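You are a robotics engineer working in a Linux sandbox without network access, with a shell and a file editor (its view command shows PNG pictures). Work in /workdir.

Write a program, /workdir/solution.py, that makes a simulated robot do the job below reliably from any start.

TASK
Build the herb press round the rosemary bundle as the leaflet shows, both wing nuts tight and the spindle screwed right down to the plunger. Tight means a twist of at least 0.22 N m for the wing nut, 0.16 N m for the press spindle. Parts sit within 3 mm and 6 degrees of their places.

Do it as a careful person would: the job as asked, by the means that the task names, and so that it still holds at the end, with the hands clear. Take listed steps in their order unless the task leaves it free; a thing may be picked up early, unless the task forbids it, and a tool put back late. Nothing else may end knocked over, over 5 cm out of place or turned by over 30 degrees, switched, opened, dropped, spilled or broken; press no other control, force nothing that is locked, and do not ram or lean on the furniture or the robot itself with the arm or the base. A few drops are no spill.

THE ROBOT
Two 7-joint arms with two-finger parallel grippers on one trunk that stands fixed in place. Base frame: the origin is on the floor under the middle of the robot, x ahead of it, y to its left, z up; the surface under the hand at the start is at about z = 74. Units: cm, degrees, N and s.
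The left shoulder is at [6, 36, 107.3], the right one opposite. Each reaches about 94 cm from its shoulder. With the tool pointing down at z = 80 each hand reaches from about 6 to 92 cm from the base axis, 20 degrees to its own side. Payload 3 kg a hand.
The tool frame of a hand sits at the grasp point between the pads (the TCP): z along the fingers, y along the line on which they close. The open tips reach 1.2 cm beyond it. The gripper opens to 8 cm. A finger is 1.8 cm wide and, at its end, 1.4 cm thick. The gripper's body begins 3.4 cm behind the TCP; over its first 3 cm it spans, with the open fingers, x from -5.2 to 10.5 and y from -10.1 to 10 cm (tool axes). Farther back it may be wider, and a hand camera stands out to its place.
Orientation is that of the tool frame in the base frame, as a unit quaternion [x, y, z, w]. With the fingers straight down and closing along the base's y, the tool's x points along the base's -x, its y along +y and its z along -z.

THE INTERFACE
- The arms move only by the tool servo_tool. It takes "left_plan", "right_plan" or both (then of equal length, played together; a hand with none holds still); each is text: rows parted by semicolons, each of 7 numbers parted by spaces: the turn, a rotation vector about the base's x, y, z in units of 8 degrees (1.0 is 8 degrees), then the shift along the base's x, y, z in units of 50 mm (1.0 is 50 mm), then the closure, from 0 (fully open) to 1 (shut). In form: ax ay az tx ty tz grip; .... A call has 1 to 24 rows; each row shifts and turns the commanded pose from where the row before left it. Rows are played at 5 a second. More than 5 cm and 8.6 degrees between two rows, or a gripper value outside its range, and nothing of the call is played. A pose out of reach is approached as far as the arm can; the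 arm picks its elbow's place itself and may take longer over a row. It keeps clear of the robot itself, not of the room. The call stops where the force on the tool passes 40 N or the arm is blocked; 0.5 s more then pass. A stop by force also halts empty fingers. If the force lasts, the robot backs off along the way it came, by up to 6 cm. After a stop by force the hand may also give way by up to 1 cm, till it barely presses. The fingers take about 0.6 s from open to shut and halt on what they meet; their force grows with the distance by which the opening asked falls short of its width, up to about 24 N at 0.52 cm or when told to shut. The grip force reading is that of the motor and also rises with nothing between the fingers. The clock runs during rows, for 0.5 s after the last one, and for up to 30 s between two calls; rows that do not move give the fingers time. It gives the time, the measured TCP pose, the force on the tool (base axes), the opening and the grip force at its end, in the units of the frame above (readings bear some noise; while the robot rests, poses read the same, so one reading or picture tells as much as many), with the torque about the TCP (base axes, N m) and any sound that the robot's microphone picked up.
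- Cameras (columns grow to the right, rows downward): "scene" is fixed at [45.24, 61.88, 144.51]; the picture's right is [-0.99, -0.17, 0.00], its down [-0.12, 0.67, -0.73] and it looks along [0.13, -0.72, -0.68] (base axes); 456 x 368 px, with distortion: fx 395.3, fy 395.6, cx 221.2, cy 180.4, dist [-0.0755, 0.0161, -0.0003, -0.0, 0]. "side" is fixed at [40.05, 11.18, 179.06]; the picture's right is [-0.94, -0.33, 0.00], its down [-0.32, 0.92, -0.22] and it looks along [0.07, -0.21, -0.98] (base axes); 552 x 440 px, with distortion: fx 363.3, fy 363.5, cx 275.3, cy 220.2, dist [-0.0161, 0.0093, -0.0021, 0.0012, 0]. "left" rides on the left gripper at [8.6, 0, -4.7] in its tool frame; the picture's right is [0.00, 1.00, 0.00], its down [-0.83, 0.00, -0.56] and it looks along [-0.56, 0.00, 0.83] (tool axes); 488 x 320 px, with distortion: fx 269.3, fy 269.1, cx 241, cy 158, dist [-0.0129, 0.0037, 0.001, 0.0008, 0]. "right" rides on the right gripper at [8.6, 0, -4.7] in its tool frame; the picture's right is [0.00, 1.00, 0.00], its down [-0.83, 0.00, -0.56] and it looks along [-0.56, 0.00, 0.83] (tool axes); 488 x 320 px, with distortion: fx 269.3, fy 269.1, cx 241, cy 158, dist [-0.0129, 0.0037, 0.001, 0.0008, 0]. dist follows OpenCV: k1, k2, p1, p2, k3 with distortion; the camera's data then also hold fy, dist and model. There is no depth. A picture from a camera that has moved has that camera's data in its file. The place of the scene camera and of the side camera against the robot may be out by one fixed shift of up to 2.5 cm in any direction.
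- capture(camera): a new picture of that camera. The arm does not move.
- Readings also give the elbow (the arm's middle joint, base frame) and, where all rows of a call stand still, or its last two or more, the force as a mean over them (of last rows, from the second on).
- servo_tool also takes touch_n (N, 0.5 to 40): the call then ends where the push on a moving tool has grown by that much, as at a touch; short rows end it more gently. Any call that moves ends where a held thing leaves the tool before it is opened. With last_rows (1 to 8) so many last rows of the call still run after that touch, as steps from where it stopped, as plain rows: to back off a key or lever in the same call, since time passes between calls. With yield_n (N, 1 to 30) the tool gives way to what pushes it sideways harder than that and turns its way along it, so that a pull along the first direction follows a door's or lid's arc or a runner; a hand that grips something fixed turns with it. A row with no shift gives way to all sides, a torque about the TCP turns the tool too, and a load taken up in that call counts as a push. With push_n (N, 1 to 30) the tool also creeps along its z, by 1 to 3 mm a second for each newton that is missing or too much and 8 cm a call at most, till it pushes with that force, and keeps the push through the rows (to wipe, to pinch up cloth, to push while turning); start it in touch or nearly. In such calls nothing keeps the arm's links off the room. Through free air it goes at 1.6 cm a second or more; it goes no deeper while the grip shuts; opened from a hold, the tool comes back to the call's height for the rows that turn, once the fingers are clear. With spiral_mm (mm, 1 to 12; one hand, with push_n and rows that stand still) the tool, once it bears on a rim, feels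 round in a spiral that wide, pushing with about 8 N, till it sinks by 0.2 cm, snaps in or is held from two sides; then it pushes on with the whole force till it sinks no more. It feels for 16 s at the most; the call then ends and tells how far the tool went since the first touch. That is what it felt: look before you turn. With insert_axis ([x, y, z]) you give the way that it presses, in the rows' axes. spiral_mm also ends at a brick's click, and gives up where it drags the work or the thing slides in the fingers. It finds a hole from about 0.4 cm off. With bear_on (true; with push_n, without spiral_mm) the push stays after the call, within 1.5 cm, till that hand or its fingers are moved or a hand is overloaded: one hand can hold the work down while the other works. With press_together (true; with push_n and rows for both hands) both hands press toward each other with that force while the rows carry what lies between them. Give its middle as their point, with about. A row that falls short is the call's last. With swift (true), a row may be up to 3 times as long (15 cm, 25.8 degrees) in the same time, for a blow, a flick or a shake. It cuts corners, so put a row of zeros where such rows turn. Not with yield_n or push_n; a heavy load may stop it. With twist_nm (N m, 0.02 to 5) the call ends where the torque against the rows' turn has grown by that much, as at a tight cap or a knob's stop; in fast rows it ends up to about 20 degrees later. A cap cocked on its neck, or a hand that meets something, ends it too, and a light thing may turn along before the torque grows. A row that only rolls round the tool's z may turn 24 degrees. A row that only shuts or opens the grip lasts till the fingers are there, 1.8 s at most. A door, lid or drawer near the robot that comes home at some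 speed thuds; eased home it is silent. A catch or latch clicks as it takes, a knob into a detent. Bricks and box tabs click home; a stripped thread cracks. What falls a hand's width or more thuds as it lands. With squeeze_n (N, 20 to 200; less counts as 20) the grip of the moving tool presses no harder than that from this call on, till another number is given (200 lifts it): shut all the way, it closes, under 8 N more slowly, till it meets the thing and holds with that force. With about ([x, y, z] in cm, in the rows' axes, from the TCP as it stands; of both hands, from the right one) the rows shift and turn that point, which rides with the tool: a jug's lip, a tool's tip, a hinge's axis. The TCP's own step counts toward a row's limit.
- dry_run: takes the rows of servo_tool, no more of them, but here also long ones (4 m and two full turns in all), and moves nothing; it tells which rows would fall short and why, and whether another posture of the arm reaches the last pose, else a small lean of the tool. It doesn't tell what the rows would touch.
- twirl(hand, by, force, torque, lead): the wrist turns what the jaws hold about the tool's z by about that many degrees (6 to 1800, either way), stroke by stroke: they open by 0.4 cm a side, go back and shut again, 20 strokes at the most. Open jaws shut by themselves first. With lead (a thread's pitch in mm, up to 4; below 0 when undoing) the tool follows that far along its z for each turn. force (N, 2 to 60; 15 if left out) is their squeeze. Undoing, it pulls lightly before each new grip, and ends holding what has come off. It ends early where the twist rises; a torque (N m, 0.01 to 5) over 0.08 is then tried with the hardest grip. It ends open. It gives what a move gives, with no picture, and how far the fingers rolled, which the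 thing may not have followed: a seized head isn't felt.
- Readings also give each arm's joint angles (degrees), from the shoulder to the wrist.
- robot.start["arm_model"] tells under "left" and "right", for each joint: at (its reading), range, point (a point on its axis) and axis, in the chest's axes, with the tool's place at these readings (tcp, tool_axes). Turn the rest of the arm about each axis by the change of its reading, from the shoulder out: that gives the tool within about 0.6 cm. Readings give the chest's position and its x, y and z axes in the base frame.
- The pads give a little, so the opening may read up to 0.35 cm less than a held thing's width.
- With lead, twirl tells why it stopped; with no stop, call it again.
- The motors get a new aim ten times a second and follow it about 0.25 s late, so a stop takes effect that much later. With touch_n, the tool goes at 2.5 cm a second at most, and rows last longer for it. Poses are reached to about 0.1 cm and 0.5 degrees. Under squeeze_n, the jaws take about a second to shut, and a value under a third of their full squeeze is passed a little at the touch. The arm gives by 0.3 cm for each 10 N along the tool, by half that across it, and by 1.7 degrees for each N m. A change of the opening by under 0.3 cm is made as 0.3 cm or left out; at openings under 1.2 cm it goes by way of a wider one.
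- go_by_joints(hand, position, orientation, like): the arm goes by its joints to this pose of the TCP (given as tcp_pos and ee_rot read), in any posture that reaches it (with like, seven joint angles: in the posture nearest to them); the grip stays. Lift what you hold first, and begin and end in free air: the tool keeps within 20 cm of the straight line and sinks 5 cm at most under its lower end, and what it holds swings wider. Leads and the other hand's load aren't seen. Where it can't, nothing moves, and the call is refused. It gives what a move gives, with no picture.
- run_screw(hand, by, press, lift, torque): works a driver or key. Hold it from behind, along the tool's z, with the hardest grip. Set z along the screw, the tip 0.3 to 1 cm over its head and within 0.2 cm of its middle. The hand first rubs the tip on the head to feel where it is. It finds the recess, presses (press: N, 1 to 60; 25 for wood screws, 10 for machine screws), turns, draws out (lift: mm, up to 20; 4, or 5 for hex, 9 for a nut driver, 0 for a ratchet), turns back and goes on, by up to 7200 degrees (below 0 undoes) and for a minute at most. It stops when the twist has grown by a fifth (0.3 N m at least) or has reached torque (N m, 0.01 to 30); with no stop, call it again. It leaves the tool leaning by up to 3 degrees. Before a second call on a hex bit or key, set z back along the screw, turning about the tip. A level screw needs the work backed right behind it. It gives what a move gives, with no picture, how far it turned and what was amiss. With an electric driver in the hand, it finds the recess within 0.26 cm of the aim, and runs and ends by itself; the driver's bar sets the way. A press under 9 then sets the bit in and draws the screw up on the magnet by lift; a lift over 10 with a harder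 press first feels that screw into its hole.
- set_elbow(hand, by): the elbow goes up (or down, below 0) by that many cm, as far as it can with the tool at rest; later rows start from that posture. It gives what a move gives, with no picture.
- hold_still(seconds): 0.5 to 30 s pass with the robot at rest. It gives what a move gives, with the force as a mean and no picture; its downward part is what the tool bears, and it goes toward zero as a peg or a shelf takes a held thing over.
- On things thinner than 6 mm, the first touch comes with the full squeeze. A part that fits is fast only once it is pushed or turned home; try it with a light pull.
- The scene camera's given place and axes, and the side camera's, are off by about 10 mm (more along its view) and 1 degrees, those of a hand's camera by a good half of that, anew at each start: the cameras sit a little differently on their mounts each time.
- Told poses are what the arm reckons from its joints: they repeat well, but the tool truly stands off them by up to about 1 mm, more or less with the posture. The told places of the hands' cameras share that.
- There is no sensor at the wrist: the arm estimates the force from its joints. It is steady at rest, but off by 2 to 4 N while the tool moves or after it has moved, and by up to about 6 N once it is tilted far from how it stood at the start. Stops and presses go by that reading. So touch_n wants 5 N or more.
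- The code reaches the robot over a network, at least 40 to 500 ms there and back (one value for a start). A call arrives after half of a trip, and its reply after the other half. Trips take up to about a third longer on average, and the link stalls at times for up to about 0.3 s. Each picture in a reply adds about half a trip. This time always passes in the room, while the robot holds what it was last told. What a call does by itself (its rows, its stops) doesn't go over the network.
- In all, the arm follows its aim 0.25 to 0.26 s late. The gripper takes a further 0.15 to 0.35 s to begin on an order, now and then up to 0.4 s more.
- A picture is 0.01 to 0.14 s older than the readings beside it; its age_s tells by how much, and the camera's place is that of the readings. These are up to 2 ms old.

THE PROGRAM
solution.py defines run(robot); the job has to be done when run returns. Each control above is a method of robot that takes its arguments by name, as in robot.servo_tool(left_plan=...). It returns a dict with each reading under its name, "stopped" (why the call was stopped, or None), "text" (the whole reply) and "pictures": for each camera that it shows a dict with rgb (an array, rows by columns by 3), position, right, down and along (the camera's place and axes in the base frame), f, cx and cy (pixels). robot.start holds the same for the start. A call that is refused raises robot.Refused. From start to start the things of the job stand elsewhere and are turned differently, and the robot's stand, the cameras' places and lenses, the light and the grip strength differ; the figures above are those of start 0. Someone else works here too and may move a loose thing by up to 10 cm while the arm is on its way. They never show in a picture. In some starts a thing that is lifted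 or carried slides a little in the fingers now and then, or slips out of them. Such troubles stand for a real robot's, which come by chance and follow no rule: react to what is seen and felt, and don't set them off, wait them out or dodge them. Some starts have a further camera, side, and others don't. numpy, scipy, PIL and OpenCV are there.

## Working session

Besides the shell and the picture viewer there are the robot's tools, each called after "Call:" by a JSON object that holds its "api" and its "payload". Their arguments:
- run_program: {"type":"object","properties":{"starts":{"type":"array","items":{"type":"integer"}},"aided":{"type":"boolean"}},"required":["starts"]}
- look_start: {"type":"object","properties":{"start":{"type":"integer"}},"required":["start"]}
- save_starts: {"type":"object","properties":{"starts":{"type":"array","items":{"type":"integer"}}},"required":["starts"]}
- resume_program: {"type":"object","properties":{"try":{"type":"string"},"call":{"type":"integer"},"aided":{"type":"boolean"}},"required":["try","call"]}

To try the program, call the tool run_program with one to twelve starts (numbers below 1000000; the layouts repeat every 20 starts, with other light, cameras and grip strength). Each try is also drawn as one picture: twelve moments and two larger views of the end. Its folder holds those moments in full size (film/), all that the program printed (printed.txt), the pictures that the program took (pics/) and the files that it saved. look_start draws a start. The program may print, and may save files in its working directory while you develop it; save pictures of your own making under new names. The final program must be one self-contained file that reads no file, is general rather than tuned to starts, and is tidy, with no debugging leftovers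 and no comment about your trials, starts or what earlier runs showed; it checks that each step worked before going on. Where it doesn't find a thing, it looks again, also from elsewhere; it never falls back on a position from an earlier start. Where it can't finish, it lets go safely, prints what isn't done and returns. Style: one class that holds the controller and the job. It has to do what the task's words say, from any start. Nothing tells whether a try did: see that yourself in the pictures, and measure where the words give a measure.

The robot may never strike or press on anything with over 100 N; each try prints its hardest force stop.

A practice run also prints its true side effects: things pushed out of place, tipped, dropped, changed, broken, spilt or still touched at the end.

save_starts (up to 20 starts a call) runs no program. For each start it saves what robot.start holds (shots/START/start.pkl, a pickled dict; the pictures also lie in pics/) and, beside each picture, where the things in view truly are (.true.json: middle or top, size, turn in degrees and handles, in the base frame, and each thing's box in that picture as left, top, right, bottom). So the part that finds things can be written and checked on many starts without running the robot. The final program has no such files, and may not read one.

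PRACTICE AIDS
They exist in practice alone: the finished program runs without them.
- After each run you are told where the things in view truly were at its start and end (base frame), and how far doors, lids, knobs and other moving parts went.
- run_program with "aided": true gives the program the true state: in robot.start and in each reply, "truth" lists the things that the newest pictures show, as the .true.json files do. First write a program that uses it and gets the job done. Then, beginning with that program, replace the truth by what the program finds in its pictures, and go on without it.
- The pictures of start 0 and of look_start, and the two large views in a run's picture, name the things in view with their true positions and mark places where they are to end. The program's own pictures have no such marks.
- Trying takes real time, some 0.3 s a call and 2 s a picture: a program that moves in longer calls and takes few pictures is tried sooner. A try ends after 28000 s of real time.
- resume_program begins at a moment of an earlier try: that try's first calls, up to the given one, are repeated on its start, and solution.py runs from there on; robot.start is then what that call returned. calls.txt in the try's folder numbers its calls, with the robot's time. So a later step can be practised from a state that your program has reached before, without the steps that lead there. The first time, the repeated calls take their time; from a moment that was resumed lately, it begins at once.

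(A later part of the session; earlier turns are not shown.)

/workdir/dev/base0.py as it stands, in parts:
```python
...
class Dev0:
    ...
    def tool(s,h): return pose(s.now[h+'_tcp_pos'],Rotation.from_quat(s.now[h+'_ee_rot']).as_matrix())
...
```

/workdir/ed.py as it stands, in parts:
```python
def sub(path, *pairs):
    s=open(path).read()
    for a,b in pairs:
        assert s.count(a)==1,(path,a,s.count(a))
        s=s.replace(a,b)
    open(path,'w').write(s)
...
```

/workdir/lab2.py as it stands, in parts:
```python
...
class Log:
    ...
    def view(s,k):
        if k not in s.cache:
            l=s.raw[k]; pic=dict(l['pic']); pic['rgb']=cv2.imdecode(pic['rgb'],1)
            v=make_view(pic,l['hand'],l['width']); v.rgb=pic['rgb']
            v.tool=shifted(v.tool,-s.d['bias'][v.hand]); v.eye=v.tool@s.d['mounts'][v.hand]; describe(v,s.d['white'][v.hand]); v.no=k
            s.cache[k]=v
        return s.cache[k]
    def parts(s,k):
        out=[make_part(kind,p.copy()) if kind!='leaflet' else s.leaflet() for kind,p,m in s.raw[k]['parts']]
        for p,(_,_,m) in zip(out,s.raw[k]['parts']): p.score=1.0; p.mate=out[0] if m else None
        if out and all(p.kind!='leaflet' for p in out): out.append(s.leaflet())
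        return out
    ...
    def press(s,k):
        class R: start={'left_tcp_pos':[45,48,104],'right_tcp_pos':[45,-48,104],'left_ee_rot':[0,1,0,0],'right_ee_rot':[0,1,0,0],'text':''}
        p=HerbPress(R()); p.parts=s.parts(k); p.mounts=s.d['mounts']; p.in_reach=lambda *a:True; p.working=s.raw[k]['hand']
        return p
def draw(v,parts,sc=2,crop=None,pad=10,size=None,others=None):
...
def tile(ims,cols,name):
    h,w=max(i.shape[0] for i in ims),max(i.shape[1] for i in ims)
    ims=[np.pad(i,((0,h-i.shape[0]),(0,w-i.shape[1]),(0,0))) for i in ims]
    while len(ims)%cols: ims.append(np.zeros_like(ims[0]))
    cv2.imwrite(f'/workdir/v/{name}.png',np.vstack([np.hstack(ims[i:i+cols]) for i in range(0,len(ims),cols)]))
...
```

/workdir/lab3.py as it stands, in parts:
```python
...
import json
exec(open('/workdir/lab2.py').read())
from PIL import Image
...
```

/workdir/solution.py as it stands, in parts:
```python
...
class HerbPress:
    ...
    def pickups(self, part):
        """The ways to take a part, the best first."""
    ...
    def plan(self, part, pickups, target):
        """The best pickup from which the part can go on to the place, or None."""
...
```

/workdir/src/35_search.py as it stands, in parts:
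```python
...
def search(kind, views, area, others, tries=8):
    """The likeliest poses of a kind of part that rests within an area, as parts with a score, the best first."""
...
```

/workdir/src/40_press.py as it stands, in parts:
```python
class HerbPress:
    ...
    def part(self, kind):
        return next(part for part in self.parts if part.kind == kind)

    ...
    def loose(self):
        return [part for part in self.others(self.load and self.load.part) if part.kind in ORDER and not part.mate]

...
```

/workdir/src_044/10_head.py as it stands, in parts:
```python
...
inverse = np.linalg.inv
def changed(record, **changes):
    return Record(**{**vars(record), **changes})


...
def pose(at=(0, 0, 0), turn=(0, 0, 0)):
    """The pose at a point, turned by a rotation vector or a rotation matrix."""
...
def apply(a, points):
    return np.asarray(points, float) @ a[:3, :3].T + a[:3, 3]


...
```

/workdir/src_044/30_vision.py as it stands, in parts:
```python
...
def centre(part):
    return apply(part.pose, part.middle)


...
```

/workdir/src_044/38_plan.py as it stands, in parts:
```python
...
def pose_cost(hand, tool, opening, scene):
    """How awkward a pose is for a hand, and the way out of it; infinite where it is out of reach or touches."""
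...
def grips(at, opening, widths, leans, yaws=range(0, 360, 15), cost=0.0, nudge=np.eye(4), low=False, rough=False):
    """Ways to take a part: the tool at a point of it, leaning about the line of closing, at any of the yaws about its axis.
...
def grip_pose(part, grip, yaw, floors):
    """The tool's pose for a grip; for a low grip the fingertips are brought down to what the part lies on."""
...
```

```bash
cd /workdir && cat src/38_plan.py | sed -n 1,197p
```

```text
SIDE = {"left": 1, "right": -1}
SHOULDER = {hand: np.array([6, 36 * side, 107.3]) for hand, side in SIDE.items()}
REACH, ROLL = 71.5, 140
TIP_ROUNDING = 0.3
HAND_BOXES = np.array([[(-2.1, -10.2, -10.3), (2.1, 10.2, -3.4)], [(-5.2, -1.8, -8.3), (-2.1, 1.8, -4.5)],
                       [(2.1, -1.6, -10.3), (11, 1.6, -4.5)], [(-3, -6, -10.3), (3, 6, -7)],
                       [(-4.4, -4.4, -16), (4.4, 4.4, -10.3)], [(-3.6, -9, -16), (3.6, 9, -10.3)], [(-6, -6, -27), (6, 6, -16)]])
ARM_BOXES = np.array([[(-5, -4.6, -4.6), (12.5, 4.6, 4.6)], [(-4, -4, -28), (11, 4, -4.6)]])
BOX_CORNERS = grid((0, 0, 0), (1, 1, 1), 1)


def wrist_roll(hand, tool):
    """About how far the last joint stands from the middle of its range, and the yaw that belongs to this reading."""
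    lean, yaw = swing_twist(tool)
    azimuth = bearing(tool[:3, 3] - SHOULDER[hand])
    middle = azimuth - 45 * SIDE[hand] - 0.7 * lean @ heading(azimuth)
    return wrap(yaw - middle), middle + wrap(yaw - middle)


def outward(hand, tool):
    """The level line from the shoulder to the tool."""
    return (tool[:3, 3] - SHOULDER[hand]) * [1, 1, 0]


def wrist_pose(hand, tool):
    """About where the wrist is while the elbow is up, with z along the forearm and x to the side on which that bulges."""
    forearm, axis = unit(unit(outward(hand, tool)) - 0.7 * Z), tool[:3, 2]
    ahead = unit(forearm - axis * (forearm @ axis))
    return frame(tool[:3, 3] - 20.7 * axis - 8.8 * ahead, forearm, SIDE[hand] * np.cross(axis, ahead))


def stretch(hand, tool):
    return np.linalg.norm(wrist_pose(hand, tool)[:3, 3] - SHOULDER[hand])


def leg(hand, start, goal, step=4.5, turn=8.0, count=1):
    """The poses from a start to a goal, in even steps, that keep the wrist's roll within its range."""
    ends = np.array([[*tool[:3, 3], *swing_twist(tool)[0], wrist_roll(hand, tool)[1]] for tool in (start, goal)])
    change = ends[1] - ends[0]
    count = max(count, np.linalg.norm(change[:3]) / step, (np.linalg.norm(change[3:6]) + abs(change[6])) / turn)
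    return [pose(v[:3], v[3:6]) @ hand_down((0, 0, 0), v[6]) for v in np.linspace(*ends, int(np.ceil(count)) + 1)[1:]]


def route(hand, stops, *steps):
    return [tool for start, goal in zip(stops, stops[1:]) for tool in leg(hand, start, goal, *steps)]


def plan_text(poses, closures):
    """The rows that lead from each pose to the next, with one closure for all or one for each."""
    rows = [[*turn_between(a, b) / 8, *(b[:3, 3] - a[:3, 3]) / 5, closure]
            for a, b, closure in zip(poses, poses[1:], np.broadcast_to(closures, len(poses) - 1))]
    return ";".join(" ".join(f"{value:.5f}" for value in row) for row in rows)


def camera_pose(eye, target, right=None):
    """The tool's pose with its camera at a point and looking at another."""
    along = unit(np.subtract(target, eye))
    return frame(eye, along, np.cross(Z, along) if right is None else right) @ inverse(CAMERA)


def way_out(tool):
    """The direction in which fingers slide off what they held: upward, or backward if the tool lies flat."""
    across = tool[:3, 1]
    return unit(Z - across * across[2]) if tool[2, 2] < -0.5 else unit(0.1 * Z - tool[:3, 2])


def gaps(boxes, at, scene):
    """How near boxes at a pose come to each thing of a scene, and last to the ground."""
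    corners = apply(at, (boxes[:, :1] + BOX_CORNERS * (boxes[:, 1:] - boxes[:, :1])).reshape(-1, 3))
    near = ((scene.points > corners.min(axis=0) - 3) & (scene.points < corners.max(axis=0) + 3)).all(axis=1)
    beyond = np.abs(apply(inverse(at), scene.points[near])[:, None] - boxes.mean(axis=1)) - (boxes[:, 1] - boxes[:, 0]) / 2
    out = np.full(scene.owners[-1] + 1, 3.0)
    np.minimum.at(out, scene.owners[near], np.linalg.norm(np.maximum(beyond, 0), axis=2).min(axis=1))
    return np.append(out, (corners[:, 2] - ground(corners, scene.floors)).min())


def pose_cost(hand, tool, opening, scene):
    """How awkward a pose is for a hand, and the way out of it; infinite where it is out of reach or touches."""
    ends, line = (tool, shifted(tool, 7 * way_out(tool))), outward(hand, tool)
    roll, reach = wrist_roll(hand, tool)[0], max(stretch(hand, end) for end in ends)
    forward = swing_twist(tool)[0] @ np.cross(unit(line), Z)
    if abs(roll) > ROLL or reach > REACH or tool[2, 2] > 0.1 or forward > max(np.linalg.norm(line) - 35, 25):
        return np.inf
    arm = min(gaps(ARM_BOXES, wrist_pose(hand, end), scene).min() for end in ends)
    if arm < 1:
        return np.inf
    cost = 0.5 * (roll / ROLL) ** 4 + max(forward - 15, 0) / 15 + 3 - arm
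    cost += np.interp(reach, (66, 68, 70, REACH), (0, 0.1, 0.4, 4))
    cost += 10 * sum(apart(snag, tool) < 10 and angle_between(snag[:3, 2], tool[:3, 2]) < 15 for snag in scene.snags)
    for boxes, least, ample in ((HAND_BOXES, 0.4, 2.5), (finger_boxes(opening), 0.02, 0.9)):
        gap = gaps(boxes, tool, scene)
        if gap.min() > least:
            shifts = [out * way_out(tool) + up * Z for out, up in ((1.2, 0), (2.5, 0), (5, 0), (7, 2.5), (7, 7), (7, 11))]
            gap = np.min([gap] + [gaps(boxes, shifted(tool, shift), scene) for shift in shifts], axis=0)
        if gap.min() <= least:
            return np.inf
        cost += (ample * np.maximum(1 - gap[:-1] / ample, 0) ** 2 + 4 * np.maximum(least + 0.33 - gap[:-1], 0)).sum()
    return cost


def grips(at, opening, widths, leans, yaws=range(0, 360, 15), cost=0.0, nudge=np.eye(4), low=False, rough=False):
    """Ways to take a part: the tool at a point of it, leaning about the line of closing, at any of the yaws about its axis.

    A low grip is made slowly, with the fingertips at the ground; after a rough one the part is put down and taken anew.
    """
    return [Record(tool=pose(at, Y * lean) @ hand_down((0, 0, 0)) @ nudge, opening=opening, widths=widths, yaws=yaws,
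                   lean=lean, cost=cost + abs(lean) / 50, low=low, rough=rough, level=False) for lean in leans]


def snatches(openings, widths, above, low=False):
    """Rough grips for a part that is hard to get at: a little above its middle, from any side, however it lies."""
    return [changed(grip, level=True) for opening in openings for grip in
            grips(Z * above, opening, widths, (0, 21, -21, 32, -32, 45, -45), cost=6, low=low, rough=True)]


def flips(part):
    """The turns that leave a part as it is: a lying one with two like ends may be raised by either."""
    alike = part.kind in ("tube", "bundle", "sleeve") and part.pose[2, 2] < 0.7
    return [turned(np.eye(4), X * angle, part.middle) for angle in BOTH_WAYS[:1 + alike]]


def grip_frame(part):
    """The part's pose; if it lies, it is rolled about its axis till its y axis is level."""
    axis = part.pose[:3, 2]
    return part.pose if axis[2] > 0.7 else frame(part.pose[:3, 3], axis, Z)


def grip_pose(part, grip, yaw, floors):
    """The tool's pose for a grip; for a low grip the fingertips are brought down to what the part lies on."""
    tool = (pose(centre(part)) if grip.level else grip_frame(part)) @ pose(turn=Z * yaw) @ grip.tool
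    if grip.low:
        tips = apply(tool, [(x, y * (grip.opening / 2 + 1.42), 1.2) for x in (-0.9, 0.9) for y in (-1, 1)])
        lowest, level = apply(part.pose, part.cloud)[:, 2].min(), ground(tips, floors)
        level = level if lowest < TABLE + 2 else lowest + 0.1
        tool = shifted(tool, Z * min(0.03 - (tips[:, 2] - level).min(), 1.1))
    return tool


BOTH_WAYS = (0, 180)
SLIGHT = (0, 12, -12, 24, -24)
STEEP = (40, -40, 55, -55, 70, -70, 90, -90)
RAISING_GRIPS = {"tube": grips((0, 0, 4.6), 7.6, (4.5, 5.2), (70,), (0,))[0],
                 "bundle": grips((0, 0, 3.9), 6.8, (3.5, 4.3), (70,), (0,))[0],
                 "nut": grips((0, 0, 1.2), 5.6, (1.3, 4.2), (70,), (0,), low=True)[0],
                 "sleeve": grips((0, 0, 8), 4.6, (1.5, 2.1), (90,), (0,), low=True)[0],
                 "spindle": grips((0, 0, 4.6), 3.6, (0.7, 1.25), (75,), (0,), nudge=pose(-Z * 0.5))[0]}
GRIPS = {
    "base": [grip for flip in BOTH_WAYS for grip in
             grips((0, 5.5, 2.87), 2.0, (0.4, 1.0), SLIGHT, [*range(-30, 31, 15), *range(150, 211, 15)],
                   nudge=pose(turn=Z * flip))],
    "pan": [grip for flip in BOTH_WAYS for grip in grips((0, 4.95, 2.2), 2.6, (0.12, 0.8), SLIGHT, nudge=pose(turn=Z * flip))],
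    "disc": grips((0, 0, 2.2), 7.8, (5.5, 6.2), SLIGHT[:3]) + grips((0, 0, 2.6), 7.8, (5.5, 6.2), SLIGHT[1:], cost=0.3),
    "tube": grips((0, 0, 4.6), 7.6, (4.5, 5.2), SLIGHT + STEEP) + snatches((6.0, 7.2), (4.4, 7.0), 0.6),
    "bundle": grips((0, 0, 3.9), 6.8, (3.5, 4.3), SLIGHT + STEEP) + snatches((5.0, 6.2), (3.4, 6.0), 0.6),
    "plunger": grips((0, 0, 2.6), 4.8, (1.4, 2.0), SLIGHT) + grips((0, 0, 2.7), 4.0, (1.4, 2.0), STEEP)
    + grips((0, 0, 2.6), 4.0, (1.4, 2.0), (-70, 90, -90, 105), BOTH_WAYS, low=True, rough=True)
    + snatches((5.2, 6.4), (1.4, 5.0), 0.4)
    + [grip for skew in (-90, 90) for grip in
       grips((0, 0, 0.4), 2.2, (0.5, 1.1), (90,), range(-30, 31, 15), 6, pose(-Z * 2.3, Z * skew), rough=True)],
    "sleeve": grips((0, 0, 9.2), 4.6, (1.5, 2.1), SLIGHT)
    + [grip for height in (8, 9.5, 6.5) for opening in (4.6, 3.0) for grip in
       grips((0, 0, height), opening, (1.5, 2.1), (70, -70, 90, -90), (0, 180, 30, -30, 150, 210),
             abs(height - 8) / 3 + (4.6 - opening) / 3, low=True)],
    "crossbar": grips((0, 0, 1.4), 6.0, (2.9, 3.4), SLIGHT[:3], BOTH_WAYS)
    + grips((0, 0, 1.8), 4.4, (2.9, 3.4), SLIGHT[:3], BOTH_WAYS, cost=1)
    + [grip for roll in (15, -15, 30, -30) for grip in
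       grips((0, 0, 1.0), 5.0, (1.2, 3.8), SLIGHT[:3], BOTH_WAYS, 2 + abs(roll) / 30, pose(turn=X * roll), low=True, rough=True)],
    "nut": grips((0, 0, 1.55), 4.0, (1.3, 1.85), (0,), BOTH_WAYS)
    + grips((0, 0, 1.3), 5.0, (0.2, 4.2), SLIGHT, range(0, 360, 30), 2.5, low=True, rough=True)
    + [RAISING_GRIPS["nut"]] + grips((0, 0, 1.4), 5.6, (1.3, 4.2), (90, -90, 106, -106, 123, -123), BOTH_WAYS, low=True)
    + [grip for skew in (0, -20, 20, -45, 45, -70, 70, -90, 90) for aside in (0, -0.5, 0.5) for grip in
       grips((0, 0, 1.2), 5.2 - abs(skew) / 75, (0.2, 4.2), (90, -90, 123, -123), BOTH_WAYS, 2 + (skew / 25) ** 2 + abs(aside),
             pose(X * aside, Z * skew), low=True, rough=True)]
    + snatches((3.6, 5.0), (1.3, 4.2), 0.2, low=True),
    "spindle": grips((0, 0, 7.6), 6.6, (3.7, 4.7), (0,), range(0, 360, 60))
    + [grip for height in (4.6, 3.6, 2.6) for opening in (3.6, 2.2) for back in (0, 0.5) for side in (1, -1) for grip in
       grips((0, 0, height), opening, (0.7, 1.25), (75 * side, 90 * side), (90 - 90 * side,),
             (4.6 - height) / 4 + (3.6 - opening) / 5 + back, pose(-Z * back), rough=side < 0)]
    + grips((0, 0, 7.4), 6.0, (3.7, 4.7), (90, -90, 75, -75), BOTH_WAYS, 2, pose(-Z * 0.3), rough=True)
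    + [grip for skew in (-90, 90) for grip in
       grips((0, 0, 7.4), 3.0, (1.2, 2.0), (90, -90), BOTH_WAYS, 2, pose(-Z * 1.9, Z * skew), rough=True)]
    + grips((0, 0, 1.0), 2.4, (0.7, 1.25), (75, -75), BOTH_WAYS, 3, low=True, rough=True),
}


def place(mate, at, entry=0.0, drop=0.0, opening=None, yaws=range(0, 360, 15), snug=True, stance=np.eye(4), thread=None):
    """A place on another part. The first touch may come `entry` above it, and the part is let go `drop` above it."""
    return Record(mate=mate, offset=pose(at), entry=entry, drop=drop, opening=opening, yaws=yaws, snug=snug, stance=stance,
                  thread=thread, hands=HANDS)


def goal_pose(target, yaw=0.0, above=0.0):
    return target.mate.pose @ target.offset @ pose(Z * above, Z * yaw) @ target.stance
```

```bash
cd /workdir && cat > t99.py <<'E'
import re,glob
LOW={'pan':.12,'disc':5.5,'tube':4.4,'bundle':3.4,'plunger':1.4,'sleeve':1.5,'crossbar':2.9,'nut':1.3,'spindle':.7,'base':.4}
n=0
for f in sorted(glob.glob('runs/0[234]*/out.txt')):
    run=f.split('/')[1]
    if run<'025': continue
    L=open(f).read().split('\n'); kind=None; last=None
    for i,l in enumerate(L):
        m=re.search(r'> grasp (\w+).*glean (\S+) at (\[.*?\]) cost (\S+)\)',l)
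        if m: k=m.groups(); kind=None
        if '< grasp = True' in l: kind=k; w0=last and last[0]; continue
        m=re.search(r' w=(\S+) g=(\S+)',l)
        if m: last=(float(m.group(1)),float(m.group(2)),l)
        if kind and re.search(r'> (let_go|screw_down)',l): kind=None
        if kind and re.search(r'> (find|look_round)',l):
            n+=1
            if last[1]>6 and last[0]>0.15 and last[0]<w0-0.15: print(run,kind,'w0',w0,'->',last[:2],'left' if 'left the tool' in last[2] else '', 'thud' if 'thud' in last[2] else '',re.search(r'ERR \[.*?\]',l).group(0) if 'ERR' in l else '')
            kind=None
print(n)
E
python t99.py; cat > t100.py <<'E'
exec(open('/workdir/lab2.py').read())
L=Log('045_start1019'); k=len(L.raw)-1; p=L.press(k); nut=[q for q in p.loose() if q.kind=='nut'][0]; base=p.part('base')
print(apply(inverse(base.pose),centre(nut)), (inverse(base.pose)@nut.pose)[:3,:3])
c=apply(inverse(base.pose)@nut.pose,nut.cloud); print(c.min(0),c.max(0))
tile([draw(L.view(j),L.parts(j),2) for j in (k-2,k-1,k)],3,'n')
scene=p.scene()
for aside in (0,0.4,0.8):
  for above in (0.2,0.8):
    for low in (True,False):
      gs=[changed(g,level=True) for o in (3.6,5.0,6.0) for g in grips(Z*above,o,(.2,4.2),(0,10,-10,21,-21,32,-32,45,-45),cost=6,low=low,rough=True,nudge=pose(X*aside))]
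      if aside: gs+=[changed(g,tool=g.tool@pose(-2*X*aside)) for g in gs]
      ok=[]
      for g in gs:
        for yaw in g.yaws:
            t=grip_pose(nut,g,yaw,scene.floors); c=pose_cost('right',t,g.opening,scene)
            if np.isfinite(c): ok.append((round(c,1),g.opening,g.lean,yaw,round(t[2,3],2)))
      print(aside,above,low,len(ok),sorted(ok)[:4])
E
python t100.py
```

```text
025_start246 ('nut', '70', '[0.0 0.0 1.4]', '2.8') w0 3.75 -> (1.02, 23.3) left  ERR [-0.12 -1.48 0.52]
045_start1019 ('nut', '0', '[0.0 0.0 0.2]', '6.3') w0 1.33 -> (0.98, 44.3)   ERR [1.17 -1.23 0.08]
269
[ 3.2  -7.22  1.09] [[-0.52  0.01  0.85]
 [ 0.7  -0.56  0.44]
 [ 0.48  0.83  0.29]]
[ 1.83 -8.58 -0.02] [ 5.01 -5.44  2.38]
0 0.2 True 0 []
0 0.2 False 0 []
0 0.8 True 12 [(np.float64(1.1), 6.0, 45, 300, np.float64(76.96)), (np.float64(1.2), 5.0, 45, 300, np.float64(76.96)), (np.float64(1.3), 3.6, 45, 300, np.float64(76.96)), (np.float64(1.4), 6.0, -21, 105, np.float64(76.92))]
0 0.8 False 0 []
0.4 0.2 True 0 []
0.4 0.2 False 0 []
0.4 0.8 True 18 [(np.float64(1.1), 6.0, -21, 105, np.float64(76.92)), (np.float64(1.5), 5.0, -21, 105, np.float64(76.92)), (np.float64(2.0), 6.0, 45, 300, np.float64(76.96)), (np.float64(2.1), 5.0, 45, 300, np.float64(76.96))]
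0.4 0.8 False 0 []
0.8 0.2 True 10 [(np.float64(0.4), 5.0, -21, 75, np.float64(75.47)), (np.float64(0.4), 6.0, -21, 75, np.float64(75.47)), (np.float64(1.5), 6.0, -10, 75, np.float64(75.37)), (np.float64(1.6), 5.0, -10, 75, np.float64(75.37))]
0.8 0.2 False 3 [(np.float64(5.1), 6.0, 0, 75, np.float64(75.29)), (np.float64(5.2), 5.0, 0, 75, np.float64(75.29)), (np.float64(7.4), 3.6, 0, 90, np.float64(75.29))]
0.8 0.8 True 17 [(np.float64(0.4), 5.0, -21, 75, np.float64(75.47)), (np.float64(0.4), 6.0, -21, 75, np.float64(75.47)), (np.float64(1.5), 6.0, -10, 75, np.float64(75.37)), (np.float64(1.6), 5.0, -10, 75, np.float64(75.37))]
0.8 0.8 False 7 [(np.float64(0.4), 5.0, -21, 75, np.float64(75.61)), (np.float64(0.4), 6.0, -21, 75, np.float64(75.61)), (np.float64(1.3), 6.0, -10, 75, np.float64(75.75)), (np.float64(1.4), 5.0, -10, 75, np.float64(75.75))]
```

View /workdir/v/n.png

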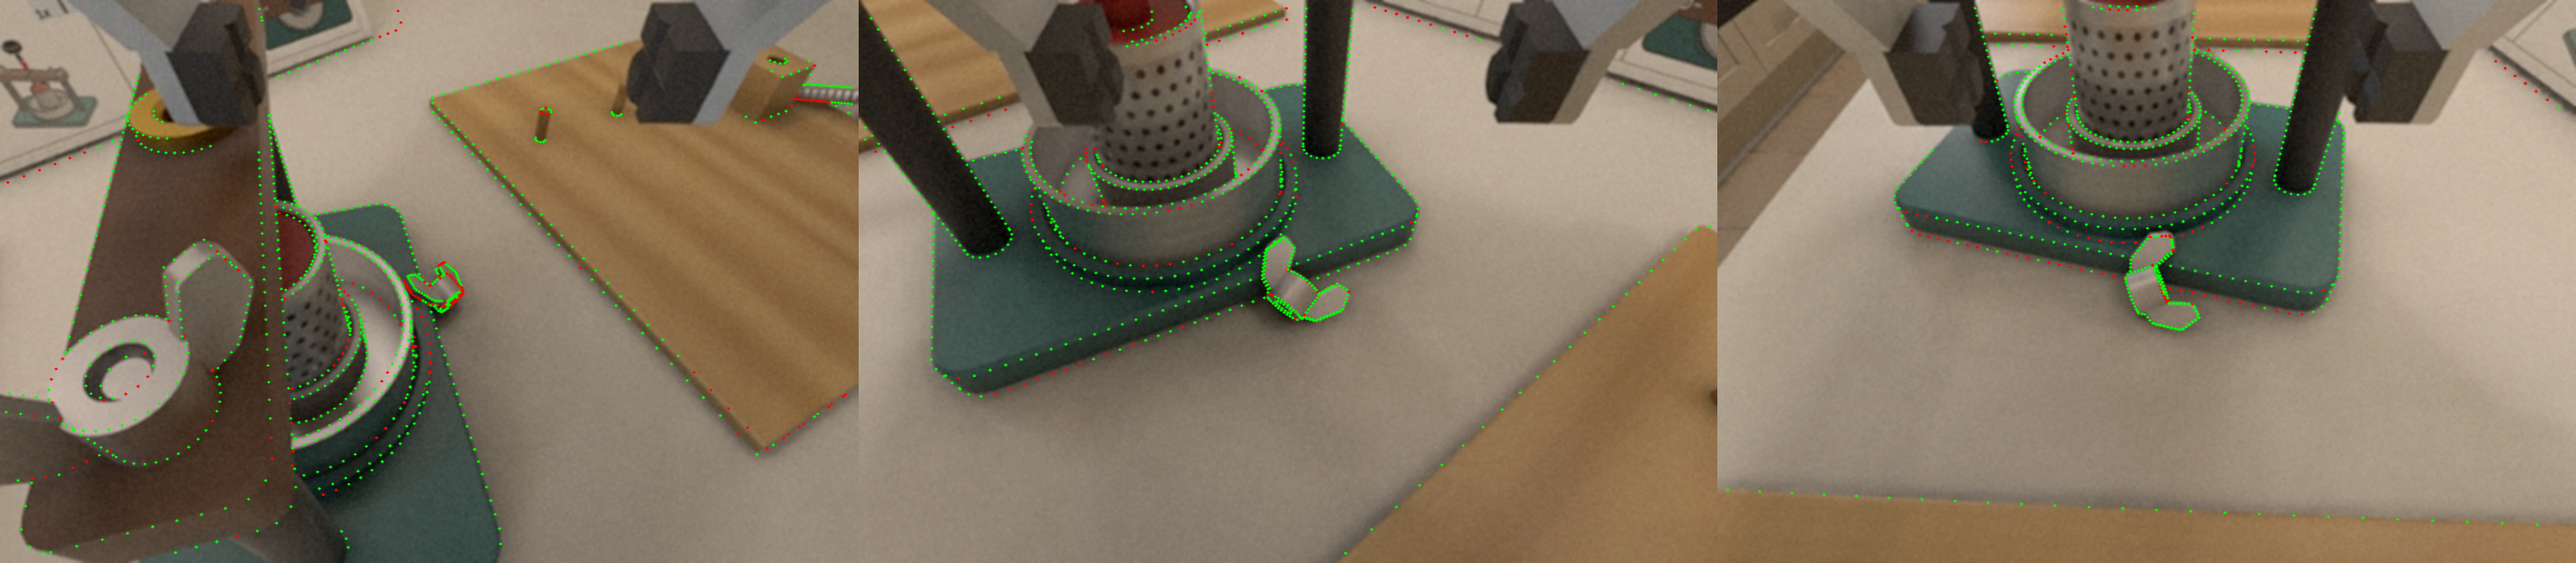

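```bash
cd /workdir && cat > e46.py <<'E'
from ed import sub
sub('src/38_plan.py',
('''def snatches(openings, widths, above, low=False):
    """Rough grips for a part that is hard to get at: a little above its middle, from any side, however it lies."""
    return [changed(grip, level=True) for opening in openings for grip in
            grips(Z * above, opening, widths, (0, 21, -21, 32, -32, 45, -45), cost=6, low=low, rough=True)]
''','''def snatches(openings, widths, above, low=False, asides=(0,)):
    """Rough grips for a part that is hard to get at: a little above or beside its middle, from any side, however it lies."""
    return [changed(grip, level=True) for opening in openings for aside in asides for grip in
            grips(Z * above, opening, widths, (0, 21, -21, 32, -32, 45, -45), cost=6 + 3 * abs(aside), nudge=pose(X * aside),
                  low=low, rough=True)]
'''),
("snatches((3.6, 5.0), (1.3, 4.2), 0.2, low=True),","snatches((3.6, 5.0), (0.2, 4.2), 0.2, low=True, asides=(0, -0.8, 0.8)),"))
E
python e46.py && cat > t101.py <<'E'
exec(open('/workdir/lab2.py').read())
L=Log('045_start1019')
for k in (77,len(L.raw)-1):
    p=L.press(k); nut=[q for q in p.loose() if q.kind=='nut'][0]
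    if k==77: nut.pose=L.parts(79)[[q.kind for q in L.parts(79)].index('nut')+1].pose if False else nut.pose
    t=time.time(); w=p.pickups(nut); print(centre(nut),len(w),round(time.time()-t,1))
    for x in w[:6]: print('  ',x.hand,round(x.cost,1),x.grip.lean,x.yaw,x.grip.opening,x.grip.rough,x.grip.level,x.tool[:3,3])
    way=p.plan(nut,w,None); print(way and way.cost)
E
python t101.py && python build.py 'src/*.py' && rm -rf src_046 && cp -r src src_046 && python -c "import solution" && md5sum solution.py && awk '{ if (length($0)>132) c++ } END {print c+0, "long lines"}' solution.py; diff src_044 src
```

```text
[62.05 -6.35 74.84] 309 8.2
   right 6.5 0 90 5.0 True True [62.05 -6.35 75.23]
   right 6.9 0 30 5.0 True True [62.05 -6.35 76.03]
   right 7.0 0 45 5.0 True True [62.05 -6.35 76.03]
   left 7.2 0 210 5.0 True True [62.05 -6.35 76.03]
   left 7.4 0 225 5.0 True True [62.05 -6.35 76.03]
   right 7.4 0 210 5.0 True True [62.05 -6.35 76.03]
6.4939891738566695
[63.84  0.63 75.09] 5 6.3
   right 10.1 -21 75 5.0 True True [63.64 -0.09 75.47]
   right 13.6 0 75 5.0 True True [63.63 -0.14 75.23]
   right 15.1 45 300 5.0 True True [63.55  1.12 76.96]
   right 15.2 45 300 3.6 True True [63.55  1.12 76.96]
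   right 15.9 0 90 3.6 True True [63.84 -0.17 75.23]
10.060027120952151
a1aee1763b72815edcd50b08f4a42904  solution.py
0 long lines
diff src_044/25_parts.py src/25_parts.py
23c23
<     "tube": [solid("mirroring", 2.5, 0, 6, 2.23)],
---
>     "tube": [solid("perforated", 2.5, 0, 6, 2.23)],
diff src_044/35_search.py src/35_search.py
21a22
>     likeness["perforated"] = (0.2 + 0.8 * busy) * (0.4 + 0.6 * likeness["steel"])
diff src_044/38_plan.py src/38_plan.py
112,115c112,116
< def snatches(openings, widths, above, low=False):
<     """Rough grips for a part that is hard to get at: a little above its middle, from any side, however it lies."""
<     return [changed(grip, level=True) for opening in openings for grip in
<             grips(Z * above, opening, widths, (0, 21, -21, 32, -32, 45, -45), cost=6, low=low, rough=True)]
---
> def snatches(openings, widths, above, low=False, asides=(0,)):
>     """Rough grips for a part that is hard to get at: a little above or beside its middle, from any side, however it lies."""
>     return [changed(grip, level=True) for opening in openings for aside in asides for grip in
>             grips(Z * above, opening, widths, (0, 21, -21, 32, -32, 45, -45), cost=6 + 3 * abs(aside), nudge=pose(X * aside),
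>                   low=low, rough=True)]
176c177
<     + snatches((3.6, 5.0), (1.3, 4.2), 0.2, low=True),
---
>     + snatches((3.6, 5.0), (0.2, 4.2), 0.2, low=True, asides=(0, -0.8, 0.8)),
diff src_044/40_press.py src/40_press.py
12c12,13
<         self.setbacks, self.snags, self.misses, self.undone = Counter(), [], [], list(ORDER)
---
>         self.setbacks, self.surveys = Counter(), Counter()
>         self.snags, self.misses, self.undone = [], [], list(ORDER)
272,273c273,274
<         for wide in (False, True, True):
<             if best.score > enough:
---
>         for wide, tries in ((False, 8), (True, 16), (True, 48)):
>             if best.score > enough or self.surveys[id(part)] > 8:
274a276
>             self.surveys[id(part)] += wide
277c279
<             for guess in search(part.kind, views, area, others)[:4]:
---
>             for guess in search(part.kind, views, area, others, tries)[:4]:
```

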